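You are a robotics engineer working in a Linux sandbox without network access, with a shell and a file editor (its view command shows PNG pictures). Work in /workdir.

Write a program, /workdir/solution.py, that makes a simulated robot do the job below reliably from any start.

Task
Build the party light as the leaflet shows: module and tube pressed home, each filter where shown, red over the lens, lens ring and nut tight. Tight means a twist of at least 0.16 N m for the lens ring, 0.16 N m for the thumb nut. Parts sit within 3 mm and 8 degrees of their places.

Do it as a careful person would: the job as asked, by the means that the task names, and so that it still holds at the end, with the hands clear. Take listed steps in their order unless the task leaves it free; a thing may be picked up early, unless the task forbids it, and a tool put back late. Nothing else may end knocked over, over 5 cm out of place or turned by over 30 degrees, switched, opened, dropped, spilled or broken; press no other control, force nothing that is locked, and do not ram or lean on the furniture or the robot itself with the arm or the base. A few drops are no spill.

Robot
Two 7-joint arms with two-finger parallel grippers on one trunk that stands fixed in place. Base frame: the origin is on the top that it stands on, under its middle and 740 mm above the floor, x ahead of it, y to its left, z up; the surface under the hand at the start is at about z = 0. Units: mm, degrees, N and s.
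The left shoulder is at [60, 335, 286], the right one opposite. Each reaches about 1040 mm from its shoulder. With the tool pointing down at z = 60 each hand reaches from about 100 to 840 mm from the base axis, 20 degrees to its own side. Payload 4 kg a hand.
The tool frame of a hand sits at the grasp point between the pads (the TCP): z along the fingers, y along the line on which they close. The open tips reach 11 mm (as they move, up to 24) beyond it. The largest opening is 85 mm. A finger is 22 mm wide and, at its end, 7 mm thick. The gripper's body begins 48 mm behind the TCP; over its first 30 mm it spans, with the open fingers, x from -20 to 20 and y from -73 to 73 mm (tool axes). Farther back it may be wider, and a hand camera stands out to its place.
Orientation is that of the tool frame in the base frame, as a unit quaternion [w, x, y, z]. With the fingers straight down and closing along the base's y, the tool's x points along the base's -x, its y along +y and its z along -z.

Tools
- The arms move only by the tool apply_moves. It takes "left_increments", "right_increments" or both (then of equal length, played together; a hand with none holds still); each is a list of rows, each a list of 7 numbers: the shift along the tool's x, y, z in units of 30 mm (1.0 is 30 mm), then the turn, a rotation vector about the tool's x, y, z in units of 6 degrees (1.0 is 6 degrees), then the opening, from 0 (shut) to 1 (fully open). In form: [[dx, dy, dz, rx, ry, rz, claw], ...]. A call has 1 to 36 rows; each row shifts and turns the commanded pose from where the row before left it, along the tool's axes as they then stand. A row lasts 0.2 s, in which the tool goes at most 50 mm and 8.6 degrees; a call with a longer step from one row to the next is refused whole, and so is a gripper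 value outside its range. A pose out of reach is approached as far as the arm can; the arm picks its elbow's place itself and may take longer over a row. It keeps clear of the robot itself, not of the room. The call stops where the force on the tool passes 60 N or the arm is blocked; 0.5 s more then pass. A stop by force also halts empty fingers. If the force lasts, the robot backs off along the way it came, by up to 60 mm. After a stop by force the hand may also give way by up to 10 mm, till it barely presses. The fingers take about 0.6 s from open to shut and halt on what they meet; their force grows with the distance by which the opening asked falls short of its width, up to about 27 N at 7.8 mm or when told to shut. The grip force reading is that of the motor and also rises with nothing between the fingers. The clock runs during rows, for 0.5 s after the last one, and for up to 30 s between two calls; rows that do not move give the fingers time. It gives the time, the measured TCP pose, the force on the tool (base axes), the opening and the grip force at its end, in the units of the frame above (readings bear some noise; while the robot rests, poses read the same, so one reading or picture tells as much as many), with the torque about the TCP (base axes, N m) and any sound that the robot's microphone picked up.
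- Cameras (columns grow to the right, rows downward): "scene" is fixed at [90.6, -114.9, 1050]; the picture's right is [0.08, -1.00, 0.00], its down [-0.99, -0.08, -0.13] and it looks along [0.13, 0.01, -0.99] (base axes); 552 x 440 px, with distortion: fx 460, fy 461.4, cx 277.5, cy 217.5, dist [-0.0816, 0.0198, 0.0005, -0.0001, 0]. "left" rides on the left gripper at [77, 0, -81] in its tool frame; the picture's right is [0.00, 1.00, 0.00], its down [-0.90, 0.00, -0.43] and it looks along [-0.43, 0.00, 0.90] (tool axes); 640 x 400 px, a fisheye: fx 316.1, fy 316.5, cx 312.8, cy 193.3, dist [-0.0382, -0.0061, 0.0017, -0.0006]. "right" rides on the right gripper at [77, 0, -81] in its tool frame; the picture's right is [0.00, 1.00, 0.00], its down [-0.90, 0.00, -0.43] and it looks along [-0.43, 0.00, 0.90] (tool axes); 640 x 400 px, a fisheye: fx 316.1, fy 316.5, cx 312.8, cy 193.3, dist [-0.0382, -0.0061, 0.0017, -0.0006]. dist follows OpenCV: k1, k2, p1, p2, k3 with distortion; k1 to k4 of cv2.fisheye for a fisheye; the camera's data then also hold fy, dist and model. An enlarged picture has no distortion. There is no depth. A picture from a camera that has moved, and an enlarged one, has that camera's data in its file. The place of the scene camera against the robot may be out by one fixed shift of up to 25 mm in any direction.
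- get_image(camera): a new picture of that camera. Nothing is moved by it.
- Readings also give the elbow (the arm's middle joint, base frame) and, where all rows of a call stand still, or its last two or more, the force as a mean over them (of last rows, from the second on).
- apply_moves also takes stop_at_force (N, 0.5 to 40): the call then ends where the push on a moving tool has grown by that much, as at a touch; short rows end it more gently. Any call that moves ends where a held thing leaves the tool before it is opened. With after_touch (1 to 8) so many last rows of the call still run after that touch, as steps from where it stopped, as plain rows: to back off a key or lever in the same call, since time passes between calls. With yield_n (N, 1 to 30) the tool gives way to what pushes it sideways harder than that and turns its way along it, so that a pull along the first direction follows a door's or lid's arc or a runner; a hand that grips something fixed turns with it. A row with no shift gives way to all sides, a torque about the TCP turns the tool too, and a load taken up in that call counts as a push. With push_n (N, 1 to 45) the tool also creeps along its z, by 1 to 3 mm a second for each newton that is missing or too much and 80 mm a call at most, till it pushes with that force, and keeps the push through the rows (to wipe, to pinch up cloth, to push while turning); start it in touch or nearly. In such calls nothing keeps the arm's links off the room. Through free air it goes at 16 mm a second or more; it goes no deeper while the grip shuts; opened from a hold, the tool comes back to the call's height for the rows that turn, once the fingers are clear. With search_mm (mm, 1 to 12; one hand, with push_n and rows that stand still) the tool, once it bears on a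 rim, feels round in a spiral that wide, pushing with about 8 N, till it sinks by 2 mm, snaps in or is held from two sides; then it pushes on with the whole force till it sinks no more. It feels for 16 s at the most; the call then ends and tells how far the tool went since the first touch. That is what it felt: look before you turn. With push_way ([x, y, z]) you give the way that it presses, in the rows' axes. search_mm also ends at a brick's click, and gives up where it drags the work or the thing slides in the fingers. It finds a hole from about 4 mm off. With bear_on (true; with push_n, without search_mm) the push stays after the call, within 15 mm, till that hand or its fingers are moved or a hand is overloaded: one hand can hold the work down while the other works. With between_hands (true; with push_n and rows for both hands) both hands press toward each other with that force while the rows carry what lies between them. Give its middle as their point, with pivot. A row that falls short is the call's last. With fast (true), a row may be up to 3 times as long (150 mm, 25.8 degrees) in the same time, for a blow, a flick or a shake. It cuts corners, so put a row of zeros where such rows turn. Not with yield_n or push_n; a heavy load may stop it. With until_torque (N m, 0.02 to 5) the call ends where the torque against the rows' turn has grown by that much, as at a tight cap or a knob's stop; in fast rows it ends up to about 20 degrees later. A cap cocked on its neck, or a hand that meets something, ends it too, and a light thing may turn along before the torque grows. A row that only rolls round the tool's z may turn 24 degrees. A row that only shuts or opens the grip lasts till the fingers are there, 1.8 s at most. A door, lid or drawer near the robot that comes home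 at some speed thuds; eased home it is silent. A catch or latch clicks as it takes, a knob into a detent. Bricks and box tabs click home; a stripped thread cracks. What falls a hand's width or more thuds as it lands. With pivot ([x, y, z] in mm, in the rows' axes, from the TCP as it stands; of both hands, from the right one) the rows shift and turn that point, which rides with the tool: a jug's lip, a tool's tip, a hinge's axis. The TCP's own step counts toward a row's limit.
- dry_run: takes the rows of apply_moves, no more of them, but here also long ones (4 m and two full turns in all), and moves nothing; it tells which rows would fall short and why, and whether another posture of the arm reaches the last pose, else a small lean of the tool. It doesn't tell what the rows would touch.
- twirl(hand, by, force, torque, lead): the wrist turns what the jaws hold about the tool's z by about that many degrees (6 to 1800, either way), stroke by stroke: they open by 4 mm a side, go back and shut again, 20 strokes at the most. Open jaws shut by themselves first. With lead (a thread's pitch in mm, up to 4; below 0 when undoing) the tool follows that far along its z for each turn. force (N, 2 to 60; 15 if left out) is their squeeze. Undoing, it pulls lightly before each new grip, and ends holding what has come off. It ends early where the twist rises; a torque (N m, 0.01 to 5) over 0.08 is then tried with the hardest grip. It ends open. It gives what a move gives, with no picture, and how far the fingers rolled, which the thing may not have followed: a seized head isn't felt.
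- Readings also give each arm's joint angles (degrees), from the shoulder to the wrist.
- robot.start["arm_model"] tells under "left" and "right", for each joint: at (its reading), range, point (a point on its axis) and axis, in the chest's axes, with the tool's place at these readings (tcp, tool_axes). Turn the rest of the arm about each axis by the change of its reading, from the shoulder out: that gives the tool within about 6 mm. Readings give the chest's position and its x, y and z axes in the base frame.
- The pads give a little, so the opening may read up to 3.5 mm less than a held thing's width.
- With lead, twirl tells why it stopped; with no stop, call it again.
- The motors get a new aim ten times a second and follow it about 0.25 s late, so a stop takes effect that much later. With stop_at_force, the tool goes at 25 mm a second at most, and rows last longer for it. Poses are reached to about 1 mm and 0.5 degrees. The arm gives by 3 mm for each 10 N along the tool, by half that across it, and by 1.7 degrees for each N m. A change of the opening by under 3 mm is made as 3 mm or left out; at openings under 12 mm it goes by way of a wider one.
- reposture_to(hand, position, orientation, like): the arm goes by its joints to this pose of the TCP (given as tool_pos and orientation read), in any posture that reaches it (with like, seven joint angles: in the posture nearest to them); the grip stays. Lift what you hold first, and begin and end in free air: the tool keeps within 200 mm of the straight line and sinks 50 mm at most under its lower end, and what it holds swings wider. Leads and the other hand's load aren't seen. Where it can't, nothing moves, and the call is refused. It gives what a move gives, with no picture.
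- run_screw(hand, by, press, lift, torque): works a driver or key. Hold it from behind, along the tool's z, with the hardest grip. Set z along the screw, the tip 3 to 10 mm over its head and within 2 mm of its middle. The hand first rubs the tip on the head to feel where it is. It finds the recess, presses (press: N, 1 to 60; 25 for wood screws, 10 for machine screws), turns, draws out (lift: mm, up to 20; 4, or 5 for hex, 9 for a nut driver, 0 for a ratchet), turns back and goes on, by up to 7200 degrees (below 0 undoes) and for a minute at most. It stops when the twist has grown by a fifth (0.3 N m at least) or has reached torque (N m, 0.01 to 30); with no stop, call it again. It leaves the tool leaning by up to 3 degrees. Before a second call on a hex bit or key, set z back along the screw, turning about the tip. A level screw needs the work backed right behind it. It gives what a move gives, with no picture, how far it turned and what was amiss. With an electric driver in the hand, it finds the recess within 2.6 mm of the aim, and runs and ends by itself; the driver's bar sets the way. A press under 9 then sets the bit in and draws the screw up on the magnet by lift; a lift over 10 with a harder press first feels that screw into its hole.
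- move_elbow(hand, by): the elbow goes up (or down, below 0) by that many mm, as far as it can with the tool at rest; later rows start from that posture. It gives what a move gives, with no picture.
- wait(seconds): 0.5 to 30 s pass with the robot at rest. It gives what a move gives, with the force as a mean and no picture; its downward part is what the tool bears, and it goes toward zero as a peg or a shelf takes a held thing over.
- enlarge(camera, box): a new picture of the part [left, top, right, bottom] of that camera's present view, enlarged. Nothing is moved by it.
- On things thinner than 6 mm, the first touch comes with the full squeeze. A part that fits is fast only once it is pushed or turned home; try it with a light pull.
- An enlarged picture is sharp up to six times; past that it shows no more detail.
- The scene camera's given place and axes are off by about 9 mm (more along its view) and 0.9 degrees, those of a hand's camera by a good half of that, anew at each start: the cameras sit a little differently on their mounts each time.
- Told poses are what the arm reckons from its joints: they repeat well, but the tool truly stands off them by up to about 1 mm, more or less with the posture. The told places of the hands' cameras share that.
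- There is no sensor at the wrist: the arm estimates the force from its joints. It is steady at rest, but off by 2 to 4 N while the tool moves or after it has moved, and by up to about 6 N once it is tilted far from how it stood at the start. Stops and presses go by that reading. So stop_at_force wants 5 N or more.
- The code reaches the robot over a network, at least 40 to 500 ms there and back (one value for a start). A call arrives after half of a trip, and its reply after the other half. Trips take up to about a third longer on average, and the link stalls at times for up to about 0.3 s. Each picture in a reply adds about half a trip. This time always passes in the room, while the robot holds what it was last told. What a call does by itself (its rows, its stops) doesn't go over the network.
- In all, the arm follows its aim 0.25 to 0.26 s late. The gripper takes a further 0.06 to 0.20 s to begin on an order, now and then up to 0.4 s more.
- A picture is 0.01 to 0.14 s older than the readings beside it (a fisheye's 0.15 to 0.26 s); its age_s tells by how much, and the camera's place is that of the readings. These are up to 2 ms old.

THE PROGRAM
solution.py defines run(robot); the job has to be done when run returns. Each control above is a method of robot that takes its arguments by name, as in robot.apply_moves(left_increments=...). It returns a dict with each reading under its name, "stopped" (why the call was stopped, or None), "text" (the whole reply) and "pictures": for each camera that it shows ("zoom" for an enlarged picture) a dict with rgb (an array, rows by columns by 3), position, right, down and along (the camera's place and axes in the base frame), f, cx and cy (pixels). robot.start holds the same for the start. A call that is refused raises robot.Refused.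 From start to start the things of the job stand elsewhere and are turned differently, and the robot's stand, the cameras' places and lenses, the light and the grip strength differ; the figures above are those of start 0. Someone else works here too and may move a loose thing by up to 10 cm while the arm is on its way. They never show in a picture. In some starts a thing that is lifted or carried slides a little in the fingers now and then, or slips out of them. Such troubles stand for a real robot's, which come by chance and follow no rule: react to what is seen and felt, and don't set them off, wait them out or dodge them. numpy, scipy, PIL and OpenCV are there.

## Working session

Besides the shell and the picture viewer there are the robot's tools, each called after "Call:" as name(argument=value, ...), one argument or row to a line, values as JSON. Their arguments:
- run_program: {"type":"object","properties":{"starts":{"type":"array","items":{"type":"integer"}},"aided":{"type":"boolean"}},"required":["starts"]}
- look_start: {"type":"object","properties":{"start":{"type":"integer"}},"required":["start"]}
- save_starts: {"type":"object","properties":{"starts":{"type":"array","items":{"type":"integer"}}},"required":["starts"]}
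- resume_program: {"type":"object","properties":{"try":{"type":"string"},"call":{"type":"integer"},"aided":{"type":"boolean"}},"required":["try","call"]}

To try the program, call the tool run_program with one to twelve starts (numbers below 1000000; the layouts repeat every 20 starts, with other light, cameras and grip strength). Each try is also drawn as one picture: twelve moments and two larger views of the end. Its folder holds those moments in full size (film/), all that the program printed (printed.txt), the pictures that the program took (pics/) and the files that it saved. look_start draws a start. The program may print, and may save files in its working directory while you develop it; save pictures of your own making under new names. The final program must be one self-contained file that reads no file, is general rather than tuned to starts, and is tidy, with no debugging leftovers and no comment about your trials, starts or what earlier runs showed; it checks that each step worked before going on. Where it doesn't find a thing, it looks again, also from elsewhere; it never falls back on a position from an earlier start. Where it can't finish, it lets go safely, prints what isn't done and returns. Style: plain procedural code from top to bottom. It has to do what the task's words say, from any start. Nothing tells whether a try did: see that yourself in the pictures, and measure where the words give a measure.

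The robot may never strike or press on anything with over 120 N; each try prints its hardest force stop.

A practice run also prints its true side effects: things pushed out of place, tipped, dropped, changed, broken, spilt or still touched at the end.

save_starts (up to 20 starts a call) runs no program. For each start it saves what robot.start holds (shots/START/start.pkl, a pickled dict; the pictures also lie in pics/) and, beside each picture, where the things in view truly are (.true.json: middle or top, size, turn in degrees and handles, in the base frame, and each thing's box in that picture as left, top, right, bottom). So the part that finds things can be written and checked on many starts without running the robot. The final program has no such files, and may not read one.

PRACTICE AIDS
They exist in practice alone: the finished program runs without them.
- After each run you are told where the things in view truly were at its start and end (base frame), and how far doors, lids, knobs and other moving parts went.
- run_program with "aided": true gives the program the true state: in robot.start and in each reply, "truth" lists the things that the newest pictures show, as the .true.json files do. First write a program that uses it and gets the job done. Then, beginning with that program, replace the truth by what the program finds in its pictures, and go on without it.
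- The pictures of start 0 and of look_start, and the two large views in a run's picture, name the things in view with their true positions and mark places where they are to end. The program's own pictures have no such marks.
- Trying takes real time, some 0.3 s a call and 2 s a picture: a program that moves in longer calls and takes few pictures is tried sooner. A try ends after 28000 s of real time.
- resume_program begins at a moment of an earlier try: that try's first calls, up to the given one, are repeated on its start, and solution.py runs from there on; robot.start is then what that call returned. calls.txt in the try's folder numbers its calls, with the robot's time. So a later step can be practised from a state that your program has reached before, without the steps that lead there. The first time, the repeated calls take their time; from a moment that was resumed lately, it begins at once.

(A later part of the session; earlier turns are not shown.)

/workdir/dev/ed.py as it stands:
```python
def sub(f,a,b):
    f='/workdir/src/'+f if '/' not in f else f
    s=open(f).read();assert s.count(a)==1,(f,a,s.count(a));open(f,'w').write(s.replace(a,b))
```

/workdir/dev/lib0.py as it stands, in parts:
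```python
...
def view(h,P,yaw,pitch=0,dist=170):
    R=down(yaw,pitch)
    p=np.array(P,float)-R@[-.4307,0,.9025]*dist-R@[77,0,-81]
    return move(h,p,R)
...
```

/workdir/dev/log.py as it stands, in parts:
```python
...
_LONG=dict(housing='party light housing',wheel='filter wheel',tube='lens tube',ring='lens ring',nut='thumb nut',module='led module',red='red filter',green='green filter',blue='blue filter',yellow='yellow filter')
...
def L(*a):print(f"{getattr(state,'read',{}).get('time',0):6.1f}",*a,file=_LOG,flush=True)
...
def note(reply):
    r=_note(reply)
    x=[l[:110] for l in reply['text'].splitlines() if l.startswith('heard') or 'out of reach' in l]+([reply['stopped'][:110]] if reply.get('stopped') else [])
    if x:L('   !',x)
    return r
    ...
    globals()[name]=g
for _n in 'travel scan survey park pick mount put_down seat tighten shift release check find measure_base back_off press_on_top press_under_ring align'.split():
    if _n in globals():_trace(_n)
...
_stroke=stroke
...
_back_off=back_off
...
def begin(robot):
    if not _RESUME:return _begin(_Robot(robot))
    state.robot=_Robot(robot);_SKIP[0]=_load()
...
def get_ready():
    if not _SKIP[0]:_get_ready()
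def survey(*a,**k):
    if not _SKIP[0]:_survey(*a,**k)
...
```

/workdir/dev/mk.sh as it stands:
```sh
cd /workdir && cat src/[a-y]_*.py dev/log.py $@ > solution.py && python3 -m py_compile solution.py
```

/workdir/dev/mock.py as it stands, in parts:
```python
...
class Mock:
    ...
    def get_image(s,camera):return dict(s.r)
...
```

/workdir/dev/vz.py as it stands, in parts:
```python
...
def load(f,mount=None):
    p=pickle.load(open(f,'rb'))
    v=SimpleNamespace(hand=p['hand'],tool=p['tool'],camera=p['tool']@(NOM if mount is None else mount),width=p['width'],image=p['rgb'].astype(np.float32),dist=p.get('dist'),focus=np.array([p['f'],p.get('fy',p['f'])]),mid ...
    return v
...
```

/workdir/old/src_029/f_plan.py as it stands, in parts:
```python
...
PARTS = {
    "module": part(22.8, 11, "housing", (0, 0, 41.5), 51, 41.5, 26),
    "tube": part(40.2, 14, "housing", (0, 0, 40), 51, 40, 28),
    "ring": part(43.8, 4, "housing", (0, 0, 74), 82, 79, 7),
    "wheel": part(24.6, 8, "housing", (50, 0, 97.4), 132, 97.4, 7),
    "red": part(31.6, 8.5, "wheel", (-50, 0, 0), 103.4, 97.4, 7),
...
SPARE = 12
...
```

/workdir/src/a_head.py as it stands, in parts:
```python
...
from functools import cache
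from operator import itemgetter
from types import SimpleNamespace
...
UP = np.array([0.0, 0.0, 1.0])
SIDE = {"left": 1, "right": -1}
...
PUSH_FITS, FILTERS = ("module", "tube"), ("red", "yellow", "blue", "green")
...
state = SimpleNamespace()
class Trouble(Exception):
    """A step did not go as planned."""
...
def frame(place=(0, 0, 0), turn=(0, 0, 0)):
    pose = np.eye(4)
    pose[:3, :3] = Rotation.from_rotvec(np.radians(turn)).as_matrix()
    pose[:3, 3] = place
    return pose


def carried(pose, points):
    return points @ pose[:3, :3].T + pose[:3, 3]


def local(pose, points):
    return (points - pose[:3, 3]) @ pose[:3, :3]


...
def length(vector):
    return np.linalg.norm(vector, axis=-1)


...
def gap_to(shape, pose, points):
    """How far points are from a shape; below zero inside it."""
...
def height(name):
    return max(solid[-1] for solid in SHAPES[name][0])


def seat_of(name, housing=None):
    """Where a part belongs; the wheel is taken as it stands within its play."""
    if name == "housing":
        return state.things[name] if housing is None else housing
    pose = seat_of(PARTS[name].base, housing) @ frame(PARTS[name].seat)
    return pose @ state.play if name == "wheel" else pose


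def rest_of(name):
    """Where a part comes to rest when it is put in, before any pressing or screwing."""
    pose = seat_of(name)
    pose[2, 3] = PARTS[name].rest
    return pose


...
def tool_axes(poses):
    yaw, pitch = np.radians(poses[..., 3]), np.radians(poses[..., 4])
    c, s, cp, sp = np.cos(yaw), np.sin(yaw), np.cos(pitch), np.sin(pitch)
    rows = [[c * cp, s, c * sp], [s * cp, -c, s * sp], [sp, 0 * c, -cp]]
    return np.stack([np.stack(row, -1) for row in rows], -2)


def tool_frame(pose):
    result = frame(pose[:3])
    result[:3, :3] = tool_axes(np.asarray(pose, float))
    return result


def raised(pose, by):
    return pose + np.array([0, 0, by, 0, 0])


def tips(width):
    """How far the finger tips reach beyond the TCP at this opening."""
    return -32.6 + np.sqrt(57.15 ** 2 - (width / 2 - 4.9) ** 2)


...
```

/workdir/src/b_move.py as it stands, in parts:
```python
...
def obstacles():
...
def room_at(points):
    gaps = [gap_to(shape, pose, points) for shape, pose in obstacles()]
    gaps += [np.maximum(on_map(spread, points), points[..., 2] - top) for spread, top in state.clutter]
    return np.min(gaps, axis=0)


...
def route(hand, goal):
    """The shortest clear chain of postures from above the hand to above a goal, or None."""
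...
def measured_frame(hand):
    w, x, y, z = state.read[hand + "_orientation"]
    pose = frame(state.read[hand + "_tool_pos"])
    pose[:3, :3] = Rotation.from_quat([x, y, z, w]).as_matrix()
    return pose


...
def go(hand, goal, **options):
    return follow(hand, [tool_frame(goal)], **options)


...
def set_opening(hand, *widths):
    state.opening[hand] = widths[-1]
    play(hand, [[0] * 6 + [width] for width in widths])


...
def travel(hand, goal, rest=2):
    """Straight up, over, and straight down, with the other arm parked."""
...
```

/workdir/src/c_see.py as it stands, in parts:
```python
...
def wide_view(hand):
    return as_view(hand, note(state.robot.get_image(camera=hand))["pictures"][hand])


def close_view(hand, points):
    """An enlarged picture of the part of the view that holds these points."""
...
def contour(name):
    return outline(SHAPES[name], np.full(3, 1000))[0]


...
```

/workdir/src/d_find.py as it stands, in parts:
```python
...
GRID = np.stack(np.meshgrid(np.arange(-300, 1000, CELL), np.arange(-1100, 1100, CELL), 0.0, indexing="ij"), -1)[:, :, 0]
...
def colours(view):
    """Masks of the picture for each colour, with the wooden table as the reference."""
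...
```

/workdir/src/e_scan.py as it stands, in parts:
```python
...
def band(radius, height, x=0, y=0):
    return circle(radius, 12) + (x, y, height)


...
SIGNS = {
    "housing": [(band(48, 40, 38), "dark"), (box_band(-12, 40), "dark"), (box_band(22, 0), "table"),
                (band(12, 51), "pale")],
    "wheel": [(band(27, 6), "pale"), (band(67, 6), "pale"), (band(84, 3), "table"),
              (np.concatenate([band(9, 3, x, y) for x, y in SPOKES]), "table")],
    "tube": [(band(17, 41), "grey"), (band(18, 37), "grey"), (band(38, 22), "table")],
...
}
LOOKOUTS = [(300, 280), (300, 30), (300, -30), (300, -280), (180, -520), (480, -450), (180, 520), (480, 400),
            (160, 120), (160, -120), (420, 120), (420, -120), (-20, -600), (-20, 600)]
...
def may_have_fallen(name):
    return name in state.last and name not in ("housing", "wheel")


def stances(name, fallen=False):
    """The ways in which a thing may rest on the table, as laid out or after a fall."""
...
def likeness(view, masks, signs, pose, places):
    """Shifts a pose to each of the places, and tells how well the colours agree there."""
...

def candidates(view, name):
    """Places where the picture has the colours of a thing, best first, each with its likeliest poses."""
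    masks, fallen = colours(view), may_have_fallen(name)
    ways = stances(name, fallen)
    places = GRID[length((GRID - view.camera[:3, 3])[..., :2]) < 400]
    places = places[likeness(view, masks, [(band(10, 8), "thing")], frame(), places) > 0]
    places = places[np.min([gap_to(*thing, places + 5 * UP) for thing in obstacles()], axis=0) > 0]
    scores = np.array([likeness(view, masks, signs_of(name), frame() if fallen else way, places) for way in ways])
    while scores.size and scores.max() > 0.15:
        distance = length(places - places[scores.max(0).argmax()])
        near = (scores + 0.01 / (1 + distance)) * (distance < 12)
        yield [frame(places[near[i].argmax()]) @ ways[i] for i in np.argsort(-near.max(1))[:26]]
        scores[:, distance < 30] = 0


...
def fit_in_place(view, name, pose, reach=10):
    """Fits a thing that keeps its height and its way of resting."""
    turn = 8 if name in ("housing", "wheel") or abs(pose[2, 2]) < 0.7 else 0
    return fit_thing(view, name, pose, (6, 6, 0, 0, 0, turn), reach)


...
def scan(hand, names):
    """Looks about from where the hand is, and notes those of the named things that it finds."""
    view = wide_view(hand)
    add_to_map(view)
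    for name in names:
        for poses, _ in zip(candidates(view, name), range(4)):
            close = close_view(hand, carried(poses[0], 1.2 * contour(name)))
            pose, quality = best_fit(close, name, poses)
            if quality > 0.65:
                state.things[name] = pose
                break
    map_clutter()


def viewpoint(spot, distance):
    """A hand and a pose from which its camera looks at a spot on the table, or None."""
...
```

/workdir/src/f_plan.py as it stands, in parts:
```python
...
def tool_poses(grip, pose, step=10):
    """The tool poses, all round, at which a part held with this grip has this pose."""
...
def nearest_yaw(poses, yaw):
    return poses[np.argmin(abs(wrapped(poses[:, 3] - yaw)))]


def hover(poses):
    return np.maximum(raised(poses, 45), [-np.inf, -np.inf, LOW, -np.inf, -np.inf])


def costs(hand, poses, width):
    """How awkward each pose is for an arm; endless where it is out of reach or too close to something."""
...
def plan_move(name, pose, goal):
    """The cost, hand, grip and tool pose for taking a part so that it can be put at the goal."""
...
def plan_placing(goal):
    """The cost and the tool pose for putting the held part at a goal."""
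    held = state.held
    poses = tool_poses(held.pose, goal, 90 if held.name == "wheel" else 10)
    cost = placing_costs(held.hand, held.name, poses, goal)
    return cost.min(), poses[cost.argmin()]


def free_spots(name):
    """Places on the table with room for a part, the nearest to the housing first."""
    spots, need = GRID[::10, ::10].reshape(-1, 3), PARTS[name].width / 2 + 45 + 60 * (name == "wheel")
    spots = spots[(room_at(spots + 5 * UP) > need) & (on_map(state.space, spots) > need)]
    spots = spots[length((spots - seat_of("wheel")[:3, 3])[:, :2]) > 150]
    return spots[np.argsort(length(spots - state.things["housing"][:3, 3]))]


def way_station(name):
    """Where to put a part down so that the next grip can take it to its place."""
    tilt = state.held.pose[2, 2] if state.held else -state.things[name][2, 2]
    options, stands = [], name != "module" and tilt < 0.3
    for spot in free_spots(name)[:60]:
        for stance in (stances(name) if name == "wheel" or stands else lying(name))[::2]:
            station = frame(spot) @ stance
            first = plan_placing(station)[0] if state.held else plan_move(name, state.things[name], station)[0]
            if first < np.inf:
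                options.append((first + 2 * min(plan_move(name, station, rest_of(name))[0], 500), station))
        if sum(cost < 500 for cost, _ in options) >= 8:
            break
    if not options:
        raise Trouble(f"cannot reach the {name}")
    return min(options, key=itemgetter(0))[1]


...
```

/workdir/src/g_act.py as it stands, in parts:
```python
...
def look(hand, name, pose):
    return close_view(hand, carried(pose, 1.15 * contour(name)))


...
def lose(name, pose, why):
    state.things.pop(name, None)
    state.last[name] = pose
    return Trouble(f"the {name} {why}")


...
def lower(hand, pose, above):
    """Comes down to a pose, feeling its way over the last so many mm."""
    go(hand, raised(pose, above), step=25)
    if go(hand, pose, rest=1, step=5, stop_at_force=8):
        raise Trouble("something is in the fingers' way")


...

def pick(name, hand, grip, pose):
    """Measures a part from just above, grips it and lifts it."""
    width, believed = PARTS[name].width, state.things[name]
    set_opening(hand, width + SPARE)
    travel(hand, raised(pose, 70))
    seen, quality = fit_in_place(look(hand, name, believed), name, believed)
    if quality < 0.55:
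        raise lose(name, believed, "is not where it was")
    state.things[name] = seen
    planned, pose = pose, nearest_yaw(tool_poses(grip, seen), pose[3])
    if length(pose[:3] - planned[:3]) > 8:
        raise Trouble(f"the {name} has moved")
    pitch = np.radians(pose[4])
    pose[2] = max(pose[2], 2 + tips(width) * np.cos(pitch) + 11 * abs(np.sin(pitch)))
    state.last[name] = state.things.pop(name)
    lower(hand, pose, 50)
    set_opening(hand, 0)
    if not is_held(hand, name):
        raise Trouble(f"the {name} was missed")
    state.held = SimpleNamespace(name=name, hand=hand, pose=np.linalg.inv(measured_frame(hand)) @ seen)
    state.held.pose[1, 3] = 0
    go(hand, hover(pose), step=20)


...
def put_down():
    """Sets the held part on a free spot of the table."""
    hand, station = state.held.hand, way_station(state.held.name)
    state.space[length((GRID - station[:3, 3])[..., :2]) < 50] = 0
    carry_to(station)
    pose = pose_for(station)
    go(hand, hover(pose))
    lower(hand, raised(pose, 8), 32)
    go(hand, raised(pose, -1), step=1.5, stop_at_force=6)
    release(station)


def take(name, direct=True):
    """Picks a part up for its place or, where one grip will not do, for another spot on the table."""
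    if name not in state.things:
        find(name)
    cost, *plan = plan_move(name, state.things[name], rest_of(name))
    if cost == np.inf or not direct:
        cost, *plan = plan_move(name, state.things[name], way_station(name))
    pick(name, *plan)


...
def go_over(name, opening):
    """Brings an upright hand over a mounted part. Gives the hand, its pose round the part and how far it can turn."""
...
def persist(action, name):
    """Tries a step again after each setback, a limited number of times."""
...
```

```bash
cd /workdir; head -5 runs/048_start20/calls.txt | cut -c1-300; ls runs/048_start20 | head -30; for r in 048_start20 046_start14 048_start38 038_start16 048_start25; do echo == $r; grep -B8 -A14 -E "TROUBLE.*(held thing)" runs/$r/log.txt | grep -E " pick|travel|TROUBLE|truth|put_down" | cut -c1-150; done
```

```text
1 1.8 s apply_moves
2 2.0 s get_image
3 3.8 s apply_moves
4 4.0 s get_image
5 10.9 s reposture_to
calls.txt
film
film.png
fits.pkl
log.txt
pics
printed.txt
s_align_wheel.pkl
s_mount_blue.pkl
s_mount_green.pkl
s_mount_module.pkl
s_mount_nut.pkl
s_mount_red.pkl
s_mount_ring.pkl
s_mount_tube.pkl
s_mount_wheel.pkl
s_mount_yellow.pkl
s_tighten_nut.pkl
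s_tighten_ring.pkl
solution.py
v001.pkl
v002.pkl
v003.pkl
v004.pkl
v005.pkl
v006.pkl
v007.pkl
v008.pkl
v009.pkl
v010.pkl
== 048_start20
 595.6 pick nut right [320.6 270.1  27.8   0.    0. ]
 598.8 travel right [320.6 270.1  97.8   0.    0. ]
 598.8 travel left [ 60. 630. 350.  90.   0.]
 620.7   truth nut ([321.0, 270.0, 8.0], -73.0, 0, [0.0, 16.0])
 628.7 travel right [402.   38.7 199.9 192.8   0. ]
 635.3 travel TROUBLE the right arm stopped: stopped (right hand): the held thing left the tool; the commanded pose is now the measured one
 637.9 travel left [357.9 170.9 334.  -28.1  25. ]
 637.9 travel right [  60. -630.  350.  -90.    0.]
 655.6 pick nut left [388.2 159.7  29.4  50.  -10. ]
 661.0 travel left [388.2 159.7  99.4  50.  -10. ]
 666.8   truth nut ([386.0, 157.0, 8.0], 67.0, 0, [0.0, 16.0])
== 046_start14
 117.2   truth module ([115.0, -25.0, 12.0], -128.0, 90, [-5.0, 28.0])
 125.5 put_down
 125.5 travel left [ 259.1 -260.5  190.   210.    -9.9]
 134.3   truth module ([255.0, -262.0, 173.0], 125.0, 87, [156.0, 190.0])
 137.1 put_down TROUBLE the left arm stopped: stopped in row 4 (left hand): the held thing left the tool; the commanded pose is now the measured one
 140.7 travel right [ 229.7 -270.3  334.    19.4   25. ]
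 140.7 travel left [ 60. 630. 350.  90.   0.]
 160.7 travel right [ 269.  -286.5  334.    11.8   25. ]
 574.6 pick wheel right [ 394.4 -268.3   32.1  270.1    0. ]
 579.0 travel right [ 394.4 -268.3  102.1  270.1    0. ]
 586.4   truth wheel ([395.0, -270.0, 12.0], -90.0, 0, [0.0, 24.0])
 593.8 pick TROUBLE the right arm stopped: stopped in row 6 (right hand): the held thing left the tool; the commanded pose is now the measured one
 596.8 travel right [ 363.7 -275.7  334.    10.1   25. ]
== 048_start38
 128.7 pick tube left [464.3 252.3  36.5 340.    0. ]
 130.0 travel left [464.3 252.3 106.5 340.    0. ]
 130.0 travel right [  60. -630.  350.  -90.    0.]
 144.4   truth tube ([465.0, 253.0, 21.0], -126.0, 0, [0.0, 42.0])
 152.4 travel left [366.6 -17.  190.    6.1   0. ]
 154.9 travel TROUBLE the left arm stopped: stopped (left hand): the held thing left the tool; the commanded pose is now the measured one
 157.4 travel left [414.3 133.7 334.  -29.   25. ]
 161.7 pick tube left [446.4 130.5  36.5 230.    0. ]
 173.2 travel left [446.4 130.5 106.5 230.    0. ]
 180.4   truth tube ([447.0, 131.0, 21.0], -122.0, 0, [0.0, 42.0])
 187.9 travel left [366.3 -17.  190.   36.3   0. ]
 199.4   truth tube ([366.0, -17.0, 174.0], 39.0, 0, [153.0, 195.0])
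== 038_start16
 264.4 pick ring right [  80.  -123.5   28.4   50.   -20. ]
 265.6 travel right [  80.  -123.5   98.4   50.   -20. ]
 275.3   truth ring ([74.0, -128.0, 8.0], -89.0, 0, [0.0, 16.0])
 283.9 travel right [ 336.  -532.   190.   239.1  -20. ]
 289.8 travel TROUBLE the right arm stopped: stopped (right hand): the held thing left the tool; the commanded pose is now the measured one
 292.3 travel right [ 328.4 -318.3  334.     2.5   25. ]
 298.2 pick ring right [ 356.4 -309.9   26.   270.     0. ]
 303.5 travel right [ 356.4 -309.9   96.   270.     0. ]
 310.8   truth ring ([357.0, -310.0, 8.0], 137.0, 0, [0.0, 16.0])
 319.2 travel right [ 339.5 -526.3  190.   229.2   -0. ]
 323.3   truth ring ([340.0, -526.0, 172.0], 96.0, 0, [164.0, 180.0])
== 048_start25
 485.0 pick yellow left [161.1 -56.8  32.    0.    0. ]
 488.1 travel left [161.1 -56.8 102.    0.    0. ]
 492.7   truth yellow ([161.0, -55.0, 9.0], 46.0, 0, [0.0, 17.0])
 502.5 travel left [320.8  -3.9 190.  -81.    0.2]
 503.5 travel TROUBLE the left arm stopped: stopped (left hand): the held thing left the tool; the commanded pose is now the measured one
 506.6 travel right [150.  -85.  334.   69.8  25. ]
 506.6 travel left [ 60. 630. 350.  90.   0.]
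 530.7 pick yellow left [159.8 -52.3  32.  340.    0. ]
 541.3 travel left [159.8 -52.3 102.  340.    0. ]
 541.3 travel right [  60. -630.  350.  -90.    0.]
 565.3   truth yellow ([159.0, -54.0, 9.0], 58.0, 0, [0.0, 17.0])
 574.6 travel left [320.8  -4.1 190.  -80.9   0.1]
 577.4 travel TROUBLE the left arm stopped: stopped (left hand): the held thing left the tool; the commanded pose is now the measured one
 580.6 travel right [188.2 -76.  334.   63.2  25. ]
 580.6 travel left [ 60. 630. 350.  90.   0.]
 602.2 mount TROUBLE cannot reach the yellow
```

```bash
cd /workdir; grep -l DROP dev/*.py; cat dev/x6.py; cat dev/vz.py dev/show.py; python3 - <<'E'
import pickle
s=pickle.load(open('/workdir/shots/0/start.pkl','rb'))
print([j['range'] for j in s['arm_model']['left']['joints']] if 'joints' in s['arm_model']['left'] else s['arm_model']['left'])
E
```

```text
dev/drops.py
dev/x2.py
def _yaw(h,n):
    note(state.robot.get_image(camera=h));return '/'.join(f"{_tr(k)[1]:.0f}" if _tr(k) else '?' for k in (n,'wheel','housing'))
def _mz(h,k=3):
    z=[note(state.robot.wait(seconds=2))[h+'_moment'][2] for _ in range(k)];return z
def run(robot):
    begin(robot);get_ready();survey(list(SIGNS),LOOKOUTS,least=3)
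    for n in ('wheel','nut'):
        persist(mount,n);state.things.pop(n,None);state.mounted.append(n)
    n='nut';spec=PARTS[n];h,start,sweep=go_over(n,spec.width+8);lower(h,start,25);print('sweep',sweep)
    while state.turned<2110:
        set_opening(h,spec.width+1,spec.width-2.5);_stroke(h,n,start,min(sweep,2120-state.turned))
    print('open',_yaw(h,n),_mz(h,8),[note(state.robot.wait(seconds=10))[h+'_moment'][2] for _ in range(3)])
    shut_gently(h,n);print('shut',_yaw(h,n),_mz(h),state.read[h+'_width'],state.read[h+'_gripper_force'])
    roll(h,0,give_way(h,1))
    for k in range(22):
        roll(h,-5,(0,0,0));print(5*k+5,_yaw(h,n),np.round(np.mean(_mz(h,5)),2),state.read[h+'_width'])
    set_opening(h,spec.width+8);print('open',_yaw(h,n),np.round(np.mean(_mz(h,8)),2))
    for k in range(10):
        shut_gently(h,n);a=_yaw(h,n);m=np.round(np.mean(_mz(h,5)),2);w=state.read[h+'_width']
        set_opening(h,spec.width+8);print('back',4*k,a,m,w,'open',_yaw(h,n),np.round(np.mean(_mz(h,5)),2));roll(h,4,(0,0,0))
import sys,pickle,glob,os,time
for f in sorted(glob.glob('/workdir/src/[a-y]_*.py')):exec(compile(open(f).read(),f,'exec'))
np.set_printoptions(precision=2,suppress=True,linewidth=200)
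NOM=frame((77,0,-81),(0,-25.5,0))@frame(turn=(0,0,90))
def load(f,mount=None):
    p=pickle.load(open(f,'rb'))
    v=SimpleNamespace(hand=p['hand'],tool=p['tool'],camera=p['tool']@(NOM if mount is None else mount),width=p['width'],image=p['rgb'].astype(np.float32),dist=p.get('dist'),focus=np.array([p['f'],p.get('fy',p['f'])]),middle=np.array([p['cx'],p['cy']]),raw=p,file=f)
    return v
def draw(v,shape,pose,blockers=(),im=None,text=''):
    if im is None:im=v.image[...,::-1].astype(np.uint8).copy()
    P,W=visible_edges(v,shape,pose,blockers)
    if len(P):
        px,n=edge_normals(v,pose,P,W);sl=max(1.5,.4*pixels_per_mm(v,pose[:3,3]))
        o,s=edge_offsets(cv2.GaussianBlur(v.image,(0,0),1),px,n,sl)
        for p,a,b in zip(px,o,s):cv2.circle(im,tuple((p*16).astype(int).tolist()),18,(0,255,0) if abs(a)<sl and b>.05 else (255,0,255),-1,cv2.LINE_AA,4)
    cv2.putText(im,text,(4,im.shape[0]-8),0,.7,(255,255,0),2)
    return im
def sheet(ims,cols,size,out='/workdir/pics/a.png'):
    ims=[cv2.resize(i,(size,size*i.shape[0]//i.shape[1]),interpolation=cv2.INTER_AREA) for i in ims];H=max(i.shape[0] for i in ims)
    M=np.zeros((H*((len(ims)+cols-1)//cols),size*cols,3),np.uint8)
    for k,i in enumerate(ims):M[k//cols*H:k//cols*H+i.shape[0],k%cols*size:(k%cols+1)*size]=i
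    cv2.imwrite(out,M)
LONG=dict(housing='party light housing',wheel='filter wheel',tube='lens tube',ring='lens ring',nut='thumb nut',module='led module',red='red filter',green='green filter',blue='blue filter',yellow='yellow filter')
def true_pose(T,n):
    t=T[LONG[n]];P=frame((*t['centre'][:2],0),(0,0,t['yaw']))
    if n=='housing':P=P@frame((-38,0,0))
    if n=='module':P=P@frame((0,0,11.5),(0,90,0))@frame((0,0,-14))
    return P
def lv(run,i,restore=True):
    f=glob.glob(f'/workdir/runs/{run}*')[-1] if '_' not in str(run) else f'/workdir/runs/{run}'
    p=pickle.load(open(f'{f}/v{i:03d}.pkl','rb'));v=SimpleNamespace(**p['view'],image=cv2.imdecode(p['png'],1).astype(np.float32),raw=p,file=f)
    if restore:state.things=p['things'];state.held=p['held'] and SimpleNamespace(**p['held']);state.leaflet=p['leaflet'];state.wood=p['wood']
    return v
def fits(run):
    f=open(f'/workdir/runs/{run}/fits.pkl','rb');o=[]
    while True:
        try:x=pickle.load(f)
        except EOFError:return o
        o+=x if isinstance(x,list) else [x]
exec(open('/workdir/dev/vz.py').read())
ims=[];size=int(os.environ.get('Z',400))
for a in sys.argv[1:]:
    if '_' in a:run=a;F=fits(run);continue
    v=lv(run,int(a));f=[x for x in F if x['id']==int(a)]
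    if f and not os.environ.get('RAW'):
        b=max(f,key=lambda x:x['q']);ims.append(draw(v,b['shape'],b['out'],b['blockers'],text=f"{run[-2:]} {a} {b['q']:.2f}"))
    else:im=v.image[...,::-1].astype(np.uint8).copy();cv2.putText(im,a,(4,24),0,.8,(255,255,0),2);ims.append(im)
sheet(ims,min(len(ims),1600//size),size)
{'at': [-4.92, 10.79, -30.11, 88.55, 5.44, 82.11, 154.37], 'range': [[-175.0, 175.0], [-126.0, 126.0], [-175.0, 175.0], [2.0, 145.0], [-175.0, 175.0], [-117.0, 117.0], [-175.0, 175.0]], 'point': [[60.0, 330.0, -128.3], [59.5, 335.4, 0.0], [98.2, 345.1, 206.7], [134.8, 342.7, 414.0], [318.5, 248.0, 386.0], [413.2, 202.7, 371.5], [413.1, 202.5, 204.0]], 'axis': [[0.0, 0.0, -1.0], [-0.0857, 0.9963, 0.0], [0.1865, 0.016, 0.9823], [0.4168, 0.9041, -0.0939], [0.8941, -0.4264, -0.137], [0.4305, 0.9026, 0.0], [0.0002, -0.0002, -1.0]], 'slides': [False, False, False, False, False, False, False], 'tcp': [413.2, 202.5, 62.0], 'tool_axes': [[-1.0, -0.0023, -0.0002], [-0.0023, 1.0, -0.0002], [0.0002, -0.0002, -1.0]]}
```

```bash
cd /workdir; cat dev/x2.py; cp -r src old/src_048
python3 - <<'E'
exec(open('/workdir/dev/ed.py').read())
sub('f_plan.py','''    """Where to put a part down so that the next grip can take it to its place."""''','''    """Where to put a part down so that the next grip can take it to its place, or None."""''')
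sub('f_plan.py','''    if not options:
        raise Trouble(f"cannot reach the {name}")
    return min(options, key=itemgetter(0))[1]
''','''    return min(options, key=itemgetter(0), default=(np.inf, None))[1]


def plan_fetch(name):
    """The hand, opening and tool poses for taking a part anyhow and for leaving it in the open."""
    points, takes, puts = carried(state.things[name], contour(name)), [], []
    for yaw in range(0, 360, 10):
        aligned = local(frame(turn=yaw * UP), points)
        middle = carried(frame(turn=yaw * UP), (aligned.min(0) + aligned.max(0)) / 2)
        width = min(np.ptp(aligned[:, 1]), 75)
        poses = np.array([(*middle, yaw, pitch) for pitch in range(-60, 61, 10)])
        poses[:, 2] = np.maximum(middle[2] - 4, points[:, 2].min() + 3 + 11 * abs(np.sin(np.radians(poses[:, 4]))))
        poses[:, :3] -= tips(width) * tool_axes(poses)[..., 2]
        for hand in SIDE:
            takes += [(cost + width, hand, width + 10, pose)
                      for cost, pose in zip(costs(hand, poses, width + 10), poses)]
    cost, hand, opening, pose = min(takes, key=itemgetter(0))
    for spot in free_spots(name)[:60]:
        goals = np.array([(*spot[:2], pose[2] - points[:, 2].min(), yaw, pose[4]) for yaw in range(0, 360, 30)])
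        puts += zip(costs(hand, goals, opening) - min(room_at(spot + 5 * UP), 130), goals)
    more, goal = min(puts, key=itemgetter(0), default=(np.inf, None))
    if cost + more == np.inf:
        raise Trouble(f"cannot reach the {name}")
    return hand, opening, pose, goal
''')
sub('g_act.py','''def pick(name, hand, grip, pose):
    """Measures a part from just above, grips it and lifts it."""
    width, believed = PARTS[name].width, state.things[name]
    set_opening(hand, width + SPARE)
    travel(hand, raised(pose, 70))
    seen, quality = fit_in_place(look(hand, name, believed), name, believed)
    if quality < 0.55:
        raise lose(name, believed, "is not where it was")
    state.things[name] = seen
    planned, pose = pose, nearest_yaw(tool_poses(grip, seen), pose[3])
    if length(pose[:3] - planned[:3]) > 8:
        raise Trouble(f"the {name} has moved")
    pitch = np.radians(pose[4])
''','''def measure_part(name, hand, opening, pose):
    """Brings an open hand just above the pose for taking a part, and measures that from there."""
    believed = state.things[name]
    set_opening(hand, opening)
    travel(hand, raised(pose, 70))
    seen, quality = fit_in_place(look(hand, name, believed), name, believed)
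    if quality < 0.55:
        raise lose(name, believed, "is not where it was")
    state.things[name] = seen
    if length(middle_of(name, seen) - middle_of(name, believed)) > 8:
        raise Trouble(f"the {name} has moved")
    return seen


def pick(name, hand, grip, pose):
    """Grips a part and lifts it."""
    width = PARTS[name].width
    seen = measure_part(name, hand, width + SPARE, pose)
    pose = nearest_yaw(tool_poses(grip, seen), pose[3])
    pitch = np.radians(pose[4])
''')
sub('g_act.py','''    hand, station = state.held.hand, way_station(state.held.name)
''','''    hand, station = state.held.hand, way_station(state.held.name)
    if station is None:
        raise Trouble(f"no place to put the {state.held.name} down")
''')
sub('g_act.py','''def take(name, direct=True):''','''def fetch(name):
    """Takes a part from a tight place with any grip that fits there, and leaves it in the open."""
    hand, opening, pose, goal = plan_fetch(name)
    pose[:3] -= middle_of(name, state.things[name])
    ...


def take(name, direct=True):''')
E
cat dev/ed.py
```

```text
def _truth(hand,name):
    T=note(state.robot.get_image(camera=hand)).get('truth') or []
    t=[t for t in T if t['name']==_LONG[name]]
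    return t[0] if t else None
def run(robot):
    begin(robot);survey(list(SIGNS), LOOKOUTS, least=3)
    rng=np.random.default_rng(int(abs(state.aim['left'][0]*1000+state.things['red'][0,3]*1000)))
    names=['tube','ring','nut','module','red','yellow','blue','green'];rng.shuffle(names[:0])
    order=[*rng.permutation(['tube','ring','nut','module',str(rng.choice(FILTERS))])]*3
    for name in map(str,order):
        if state.read['time']>950:break
        if name not in state.things:continue
        try:
            back_off();state.setbacks=0
            take(name);hand=state.held.hand
            if plan_placing(rest_of(name))[0]==np.inf:
                L('REGRASP',name);put_down();take(name);hand=state.held.hand
            measure_grip()
            spots=free_spots(name);spots=spots[on_map(state.space,spots)>min(100,on_map(state.space,spots).max()-10)]
            for _ in range(60):
                spot=spots[rng.integers(len(spots))]
                pose=np.r_[spot[:2],190,rng.uniform(-180,180),rng.uniform(-50,50)]
                if costs(hand,pose[None],60)[0]<np.inf:break
            travel(hand,pose);state.held=None;set_opening(hand,85);note(state.robot.wait(seconds=2))
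            place=viewpoint(np.r_[spot[:2]+rng.normal(0,50,2),0],440) or viewpoint(np.r_[300,0,0.],440)
            travel(*place);hand=place[0];set_opening(hand,85)
            t=_truth(hand,name)
            if not t:L('GONE',name);continue
            w=wide_view(hand);c=np.r_[t['centre'][:2],0]+np.r_[rng.normal(0,2,2),0]
            v=close_view(hand,c+np.r_[band(PARTS[name].width*.75,0),band(PARTS[name].width*.75,height(name))])
            _TOP.append('check')
            r=sorted([fit_in_place(v,name,frame(c)@s) for s in stances(name,True)],key=QUALITY)[::-1];_TOP.pop()
            L('DROP',name,'views',w.id,v.id,t['centre'],t['tilt'],[(int(round(p[2,2])),round(float(q),2)) for p,q in r[:4]])
            want=round(np.cos(np.radians(t['tilt'])))
            p=[p for p,q in r if round(p[2,2])==want][0]
            if abs(t['tilt']-90*round(t['tilt']/90))<15 and t['foot_top_z'][0]<3:state.things[name]=p
        except Trouble as e:
            L('FAILED',name,e)
            if state.held:
                try:back_off();state.held and put_down()
                except Trouble:state.held=None
def find(name):raise Trouble('lost')
def sub(f,a,b):
    f='/workdir/src/'+f if '/' not in f else f
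    s=open(f).read();assert s.count(a)==1,(f,a,s.count(a));open(f,'w').write(s.replace(a,b))
```

```bash
cd /workdir; python3 - <<'E'
exec(open('/workdir/dev/ed.py').read())
sub('g_act.py','''    pose[:3] -= middle_of(name, state.things[name])
    ...
''','''    planned = middle_of(name, state.things[name])
    pose[:3] += middle_of(name, measure_part(name, hand, opening, pose)) - planned
    if route(hand, hover(goal)) is None:
        raise Trouble(f"no clear way for the {name}")
    state.last[name] = state.things.pop(name)
    lower(hand, pose, 50)
    set_opening(hand, 0)
    if state.read[hand + "_width"] < 10:
        raise Trouble(f"the {name} was missed")
    go(hand, hover(pose), step=20)
    travel(hand, hover(goal))
    state.last[name] = tool_frame(goal)
    lower(hand, raised(goal, 1), 30)
    set_opening(hand, opening)
    go(hand, hover(goal), step=15)
''')
sub('g_act.py','''        cost, *plan = plan_move(name, state.things[name], way_station(name))
''','''        station = way_station(name)
        if station is None:
            fetch(name)
            raise Trouble(f"the {name} had to be moved into the open")
        cost, *plan = plan_move(name, state.things[name], station)
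''')
sub('a_head.py','''def seat_of(name, housing=None):''','''def middle_of(name, pose):
    return carried(pose, height(name) / 2 * UP)


def seat_of(name, housing=None):''')
sub('e_scan.py','''def candidates(view, name):
    """Places where the picture has the colours of a thing, best first, each with its likeliest poses."""
    masks, fallen = colours(view), may_have_fallen(name)
    ways = stances(name, fallen)
    places = GRID[length((GRID - view.camera[:3, 3])[..., :2]) < 400]
    places = places[likeness(view, masks, [(band(10, 8), "thing")], frame(), places) > 0]
    places = places[np.min([gap_to(*thing, places + 5 * UP) for thing in obstacles()], axis=0) > 0]
''','''def candidates(view, name, level):
    """Places on this level where the picture has the colours of a thing, best first, each with its likeliest poses."""
    masks, fallen = colours(view), may_have_fallen(name)
    ways = stances(name, fallen)
    places = GRID[length((GRID - view.camera[:3, 3])[..., :2]) < 400] + level * UP
    places = places[likeness(view, masks, [(band(10, 8), "thing")], frame(), places) > 0]
    above, below = (np.min([gap_to(*thing, places + z * UP) for thing in obstacles()], axis=0) for z in (5, -1))
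    places = places[(above > 0) & ((below < 0) | (level == 0))]
    if level:
        masks["table"] = ~masks[SIGNS[name][0][1]]
''')
sub('e_scan.py','''        for poses, _ in zip(candidates(view, name), range(4)):
''','''        levels = LEVELS if may_have_fallen(name) else (0,)
        for poses in (poses for level in levels for poses in islice(candidates(view, name, level), 4)):
''')
sub('e_scan.py','''LOOKOUTS = [''','''LEVELS = (0, 40, 103.4)
LOOKOUTS = [''')
sub('a_head.py','''from operator import''','''from itertools import islice
from operator import''')
sub('/workdir/dev/log.py',"'travel scan survey","'fetch travel scan survey")
E
cat > dev/x7.py <<'E'
def _truth(hand,name):
    T=note(state.robot.get_image(camera=hand)).get('truth') or []
    t=[t for t in T if t['name']==_LONG[name]]
    return t[0] if t else None
def _grab(name,c):
    # rough grab by the true centre
    best=[]
    for h in SIDE:
        for w in (56,):
            P=np.array([(*c[:2],max(c[2]-4,4)+tips(30),y,0) for y in range(0,360,10)],float)
            best+=[(k,h,p) for k,p in zip(costs(h,P,w if name in('tube','ring') else 44),P)]
    k,h,p=min(best,key=itemgetter(0))
    if k==np.inf:raise Trouble('no rough grab')
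    set_opening(h,56 if name in('tube','ring') else 44);travel(h,hover(p));lower(h,p,30);set_opening(h,0);go(h,hover(p),step=20)
    opts=[]
    for s in free_spots(name)[:60]:
        G=np.array([(*s[:2],50,y,0) for y in range(0,360,30)],float);opts+=zip(costs(h,G,60)-min(room_at(s+5*UP),130),G)
    g=min(opts,key=itemgetter(0))[1];travel(h,hover(g));go(h,raised(g,15));go(h,raised(g,-25),step=5,stop_at_force=7);set_opening(h,60);go(h,hover(g))
    state.last[name]=tool_frame(g);state.things.pop(name,None)
def run(robot):
    begin(robot);get_ready();survey(list(SIGNS), LOOKOUTS, least=3)
    rng=np.random.default_rng(int(abs(state.things['red'][0,3]*1000)))
    for name in PARTS:
        if name in PUSH_FITS:state.fast=False
        if name=='wheel':
            for other in filter(gets_shut_in, list(PARTS)[4:]):persist(shift, other)
        for k in range(0 if name in('wheel','green') else 2):
            if state.read['time']>1500:return
            try:
                state.setbacks=0;_back_off()
                if not state.held:take(name)
                if plan_placing(rest_of(name))[0]==np.inf:put_down();take(name)
                hand=state.held.hand;pose=hover(plan_placing(rest_of(name))[1])
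                c=seat_of('wheel')[:3,3] if 'wheel' in state.mounted else carried(seat_of('housing'),np.array([38.,0,0]))
                a=rng.uniform(0,6.28);r=np.sqrt(rng.uniform(.1,1))*(72 if 'wheel' in state.mounted else 65)
                p=pose.copy();p[:2]=c[:2]+r*np.array([np.cos(a),np.sin(a)])
                travel(hand,p);state.held=None;set_opening(hand,85);note(state.robot.wait(seconds=2))
                state.last[name]=measured_frame(hand)
                place=viewpoint(np.r_[p[:2],0],440) or viewpoint(np.r_[300,0,0.],440)
                travel(*place);hand=place[0];set_opening(hand,85)
                t=_truth(hand,name)
                if not t:L('DROP',name,'GONE');print(name,'GONE');return
                w=wide_view(hand);c=np.array(t['centre'],float)
                v=close_view(hand,c+np.r_[band(PARTS[name].width*.75,-12),band(PARTS[name].width*.75,12)])
                _TOP.append('check');scan(hand,[name]);_TOP.pop()
                got=state.things.get(name)
                err=None if got is None else np.round(middle_of(name,got)-c,1)
                L('DROP',name,'views',w.id,v.id,t['centre'],t['tilt'],t['foot_top_z'],'local',local(seat_of('housing'),c),'found',err,None if got is None else round(got[2,2]))
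                print(name,t['tilt'],t['foot_top_z'],'found',err)
                if got is None or length(err)>8:
                    state.things.pop(name,None)
                    if t['foot_top_z'][0]>3:_grab(name,c)
                    else:state.last[name]=frame(c)
            except Trouble as e:
                L('FAILED',name,e);print('failed',name,e)
        try:persist(mount,name)
        except Trouble as e:print(e);return
        state.things.pop(name,None);state.mounted.append(name)
        if name=='ring':
            h,s,sw=go_over(name,52);lower(h,s,25);state.turned=0
            while state.turned<700:set_opening(h,44.8,41.3);_stroke(h,name,s,sw)
            go(h,hover(state.aim[h]))
E
sh dev/mk.sh dev/x7.py; python3 - <<'E'
import sys;sys.path.insert(0,'/workdir/dev')
from mc import *
hard=pickle.load(open('/workdir/dev/hard2.pkl','rb'));n0=0
for f,n,kind,P,t in hard:
    load(f);state.things[n]=P;t0=time.time()
    try:r=plan_fetch(n);n0+=1
    except Trouble as e:r=e
    print(f.split('/')[3],n,t,P[:2,3],r,'%.1f'%(time.time()-t0))
print(n0,len(hard))
E
```

```text
044_start10 module 90 [ 27.2 149.3] ('right', np.float64(38.50031725570486), array([ 31.3, 163.8,  29.7, 190. ,  20. ]), array([ 500. , -540. ,   29.7,    0. ,   20. ])) 0.4
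044_start10 red 90 [ 150.2 -296.5] ('right', np.float64(35.74970255821409), array([ 165.9, -302.1,   27. ,  310. ,  -50. ]), array([ 500., -500.,   27.,  240.,  -50.])) 0.4
044_start10 red 90 [ 213.  -372.6] ('left', np.float64(33.817781535587415), array([ 209.2, -362.1,   35.4,  240. ,   10. ]), array([300. , 260. ,  35.4, 120. ,  10. ])) 0.2
044_start11 red 90 [393.2 120.5] ('left', np.float64(31.70459281390532), array([395.6, 133.7,  34.4, 220. ,  20. ]), array([340. , 540. ,  34.4, 150. ,  20. ])) 0.3
044_start11 red 90 [405.3  84.5] ('right', np.float64(33.8177815355875), array([407.2,  73.5,  35.4, 150. ,  10. ]), array([ 420. , -220. ,   35.4,  120. ,   10. ])) 0.2
044_start11 yellow 90 [76.8  6.7] ('left', np.float64(42.596695245223984), array([ 82.8,   3.6,  29.5, 350. , -40. ]), array([380. , 340. ,  29.5,  30. , -40. ])) 0.3
044_start12 green 90 [395.3 232.2] ('right', np.float64(33.81778153558747), array([397. , 241.1,  35.7, 150. ,   0. ]), array([ 420. , -260. ,   35.7,    0. ,    0. ])) 0.2
044_start12 module 90 [263.5 217.3] ('right', np.float64(37.9525182931759), array([273. , 227.1,  31.2, 140. ,   0. ]), array([ 380. , -260. ,   31.2,    0. ,    0. ])) 0.2
044_start12 nut 90 [245.2 248.4] ('right', np.float64(39.32751324438219), array([242.3, 258.1,  33.8,  70. ,   0. ]), array([ 380. , -260. ,   33.8,    0. ,    0. ])) 0.4
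044_start12 red 90 [116.6 -11.5] ('left', np.float64(27.0), array([125.1, -23.7,  32.8, 270. , -30. ]), array([260. , 420. ,  32.8,  30. , -30. ])) 0.5
044_start12 red 90 [ 50.2 -57.4] ('left', np.float64(42.82092232210333), array([ 56.7, -65.1,  29.5, 350. , -40. ]), array([260. , 420. ,  29.5,   0. , -40. ])) 0.5
044_start12 yellow 0 [86.8 10.1] cannot reach the yellow 0.5
044_start15 blue 90 [ 354.1 -115.9] ('left', np.float64(41.15995502373687), array([ 353.6, -115.9,   33.7,  180. ,   20. ]), array([420. , 380. ,  33.7, 120. ,  20. ])) 0.3
044_start15 module 90 [ 157.2 -141.4] ('left', np.float64(42.666928381812454), array([ 164.8, -152.6,   30.4,  190. ,  -10. ]), array([380. , 380. ,  30.4,   0. , -10. ])) 0.2
044_start15 red 90 [ 157.5 -202.8] ('left', np.float64(43.162146422548176), array([ 160.1, -196.3,   34.6,   10. ,   10. ]), array([420. , 380. ,  34.6, 120. ,  10. ])) 0.2
044_start15 tube 90 [200.5 160.1] ('right', np.float64(50.0), array([179.5, 160.1,  38.5,   0. ,   0. ]), array([ 540. , -420. ,   38.5,    0. ,    0. ])) 0.2
044_start15 yellow 90 [ 221.8 -170.1] ('left', np.float64(43.04300137640868), array([ 215.1, -185.6,   33.5,  260. ,  -20. ]), array([340. , 380. ,  33.5,   0. , -20. ])) 0.2
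044_start16 blue 90 [ 540.5 -415.1] ('right', np.float64(31.70459281390538), array([ 533.1, -419.9,   35.8,  290. ,    0. ]), array([ 540. , -700. ,   35.8,    0. ,    0. ])) 0.2
044_start16 green 90 [ 437.3 -142.9] ('right', np.float64(31.70459281390538), array([ 444.7, -138.1,   35.8,  110. ,    0. ]), array([220. , 100. ,  35.8,   0. ,   0. ])) 0.3
044_start16 nut 90 [ 243.2 -325.3] ('left', np.float64(40.116049694877574), array([ 242.5, -331.4,   33.3,  310. ,   10. ]), array([220. , 100. ,  33.3, 180. ,  10. ])) 0.3
044_start22 blue 90 [ 157.  -298.3] ('left', np.float64(41.15995502373693), array([ 156.6, -298.5,   33.7,   30. ,  -20. ]), array([ 260. , -180. ,   33.7,    0. ,  -20. ])) 0.4
044_start22 ring 90 [175.7 162.3] ('right', np.float64(36.71160664508881), array([168. , 164.4,  41.7,  60. ,   0. ]), array([ 540. , -340. ,   41.7,    0. ,    0. ])) 0.2
044_start22 ring 90 [221.6  35. ] ('right', np.float64(39.9105332305943), array([228.5,  39. ,  41.4, 140. ,   0. ]), array([140. , 180. ,  41.4,   0. ,   0. ])) 0.2
044_start29 blue 0 [138.8 -68.6] cannot reach the blue 0.3
044_start29 green 90 [413.2 112.6] ('left', np.float64(33.81778153558753), array([419.1, 119.4,  35.7, 300. ,   0. ]), array([460. , 300. ,  35.7,   0. ,   0. ])) 0.3
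044_start29 red 90 [ 134.3 -361.7] ('left', np.float64(41.39361096277162), array([ 155.6, -347.6,   26.7,  230. ,   50. ]), array([500. , 300. ,  26.7, 270. ,  50. ])) 0.2
044_start4 blue 90 [  12.7 -253.5] ('left', np.float64(39.01242062026968), array([  14.4, -234.5,   32.2,   60. ,  -30. ]), array([ 300. , -260. ,   32.2,   30. ,  -30. ])) 0.3
044_start4 nut 90 [496.1  31.1] ('left', np.float64(29.700975543258245), array([495.7,  22.6,  34.4, 190. ,   0. ]), array([ 300. , -260. ,   34.4,    0. ,    0. ])) 0.3
044_start5 module 90 [545.3 273.3] ('left', np.float64(41.0279020867182), array([536. , 262.2,  30.9, 120. ,   0. ]), array([420. , 420. ,  30.9,   0. ,   0. ])) 0.2
044_start5 yellow 90 [ 83.7 -14.4] ('left', np.float64(43.16214642254821), array([ 85.4, -21.4,  31.8, 340. , -30. ]), array([ 220. , -180. ,   31.8,    0. ,  -30. ])) 0.3
046_start1 module 90 [328.9 -50.9] ('left', np.float64(38.50031725570483), array([316.4, -58.8,  30.8, 280. , -10. ]), array([300. , 420. ,  30.8,  30. , -10. ])) 0.2
046_start10 blue 90 [  77.4 -118.6] ('left', np.float64(29.426219035317928), array([  74.2, -128.1,   35.6,  130. ,   10. ]), array([300. , 260. ,  35.6, 120. ,  10. ])) 0.2
046_start10 blue 180 [ -3.4 -74.7] ('left', np.float64(41.198022068037886), array([  4.2, -83.7,  28.9, 310. , -30. ]), array([300. , 260. ,  28.9,   0. , -30. ])) 0.2
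046_start10 yellow 90 [  16.3 -486. ] ('right', np.float64(35.749702558214096), array([  27.9, -486.8,   32.4,  310. ,  -30. ]), array([ 460. , -460. ,   32.4,   30. ,  -30. ])) 0.2
046_start10 yellow 90 [ -14.1 -494.1] ('right', np.float64(35.749702558214096), array([ -23.3, -492. ,   34.1,  230. ,  -20. ]), array([ 460. , -460. ,   34.1,    0. ,  -20. ])) 0.2
046_start14 blue 90 [383.8   7.9] ('right', np.float64(35.749702558214075), array([378.5,   0.3,  35.6, 350. ,   0. ]), array([ 500. , -420. ,   35.6,    0. ,    0. ])) 0.3
046_start14 module 90 [139.4 -84.3] ('left', np.float64(39.377731637021526), array([126.8, -78.8,  30.7, 240. , -10. ]), array([500. , 300. ,  30.7,   0. , -10. ])) 0.4
046_start14 nut 90 [263.8 282.4] ('right', np.float64(39.3275132443822), array([260.9, 292. ,  33.8,  70. ,   0. ]), array([ 500. , -420. ,   33.8,    0. ,    0. ])) 0.4
046_start14 tube 90 [ -20.  -116.5] ('left', np.float64(55.12439546884727), array([ -17.7, -138.1,   36.4,  170. ,   20. ]), array([500. , 300. ,  36.4,  60. ,  20. ])) 0.4
046_start17 green 90 [39.7 97.4] ('right', np.float64(42.94521479956095), array([ 42. ,  95.4,  33.6,  60. , -20. ]), array([ 300. , -180. ,   33.6,    0. ,  -20. ])) 0.4
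046_start17 green 90 [ 88.8 243.9] ('right', np.float64(31.70459281390532), array([ 84.3, 231.3,  34.4, 290. , -20. ]), array([ 300. , -180. ,   34.4,    0. ,  -20. ])) 0.4
046_start17 red 90 [112.4 -76.6] ('left', np.float64(29.426219035317935), array([106.4, -82.9,  35.9, 310. ,   0. ]), array([ 220. , -220. ,   35.9,    0. ,    0. ])) 0.4
046_start17 yellow 90 [193.1   2. ] ('right', np.float64(33.81778153558747), array([184.6,   5. ,  35.7,  90. ,   0. ]), array([ 580. , -380. ,   35.7,    0. ,    0. ])) 0.4
046_start18 module 90 [260.6 316.8] ('right', np.float64(37.97123892317191), array([263.9, 303.6,  31.2,  10. ,   0. ]), array([ 540. , -380. ,   31.2,    0. ,    0. ])) 0.4
046_start19 module 90 [197.3 -44.6] ('left', np.float64(39.378267831369925), array([183.7, -47.2,  31.1, 270. ,   0. ]), array([500. , 300. ,  31.1,   0. ,   0. ])) 0.5
046_start3 green 90 [380.2 353.2] ('left', np.float64(31.70459281390538), array([371.4, 353.7,  35.8, 100. ,   0. ]), array([300. , -60. ,  35.8,   0. ,   0. ])) 0.5
046_start6 blue 90 [190.1 -44.2] ('left', np.float64(33.81778153558747), array([181.6, -55.4,  34.3, 270. , -20. ]), array([ 260. , -180. ,   34.3,    0. ,  -20. ])) 0.4
046_start6 blue 90 [ 255.2 -141.5] ('left', np.float64(33.81778153558747), array([ 256.9, -132.6,   35.7,  330. ,    0. ]), array([340. , 260. ,  35.7,   0. ,   0. ])) 0.3
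046_start6 green 90 [16.7 77.1] ('right', np.float64(29.426219035317942), array([ 28. ,  77.2,  34.5,  50. , -20. ]), array([260. , 300. ,  34.5, 210. , -20. ])) 0.3
046_start6 green 0 [-13.6 270. ] ('left', np.float64(41.16835810401187), array([ -7.4, 253.1,  26.6, 290. , -50. ]), array([ 340. , -300. ,   26.6,  150. ,  -50. ])) 0.3
046_start6 red 90 [ 171.6 -329.5] ('left', np.float64(33.81778153558747), array([ 173.6, -318.5,   35.4,   30. ,  -10. ]), array([380. , 460. ,  35.4,   0. , -10. ])) 0.2
046_start6 red 90 [ 185.2 -237.6] ('left', np.float64(31.70459281390532), array([ 177.8, -232.8,   35.8,   70. ,    0. ]), array([380. , 460. ,  35.8,   0. ,   0. ])) 0.2
046_start6 ring 90 [459.4  64.6] ('right', np.float64(36.71160664508875), array([465. ,  70.3,  41.7, 150. ,   0. ]), array([ 540. , -340. ,   41.7,    0. ,    0. ])) 0.2
046_start6 ring 90 [382.3 -51.5] ('left', np.float64(36.71160664508881), array([376.6, -45.9,  41.7,  30. ,   0. ]), array([420. , 460. ,  41.7,   0. ,   0. ])) 0.3
046_start7 red 90 [   4.4 -256.6] ('left', np.float64(33.817781535587486), array([   1.5, -244.5,   32.5,   60. ,  -30. ]), array([ 500. , -340. ,   32.5,  150. ,  -30. ])) 0.2
046_start7 yellow 90 [ 149.6 -176.4] ('left', np.float64(42.59669524522397), array([ 153.1, -173. ,   34.6,   20. ,   10. ]), array([420. , 380. ,  34.6, 120. ,  10. ])) 0.2
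046_start7 yellow 90 [  12.9 -178. ] ('left', np.float64(42.00009515764816), array([  12.5, -176.9,   33.6,  170. ,   20. ]), array([ 460. , -300. ,   33.6,  300. ,   20. ])) 0.2
048_start32 red 0 [-26.5 -72.4] cannot reach the red 0.3
048_start25 yellow 90 [204.3 -45.3] ('left', np.float64(31.312984958425282), array([207.5, -37.2,  35.9, 170. ,   0. ]), array([ 180. , -180. ,   35.9,    0. ,    0. ])) 0.3
56 59
```

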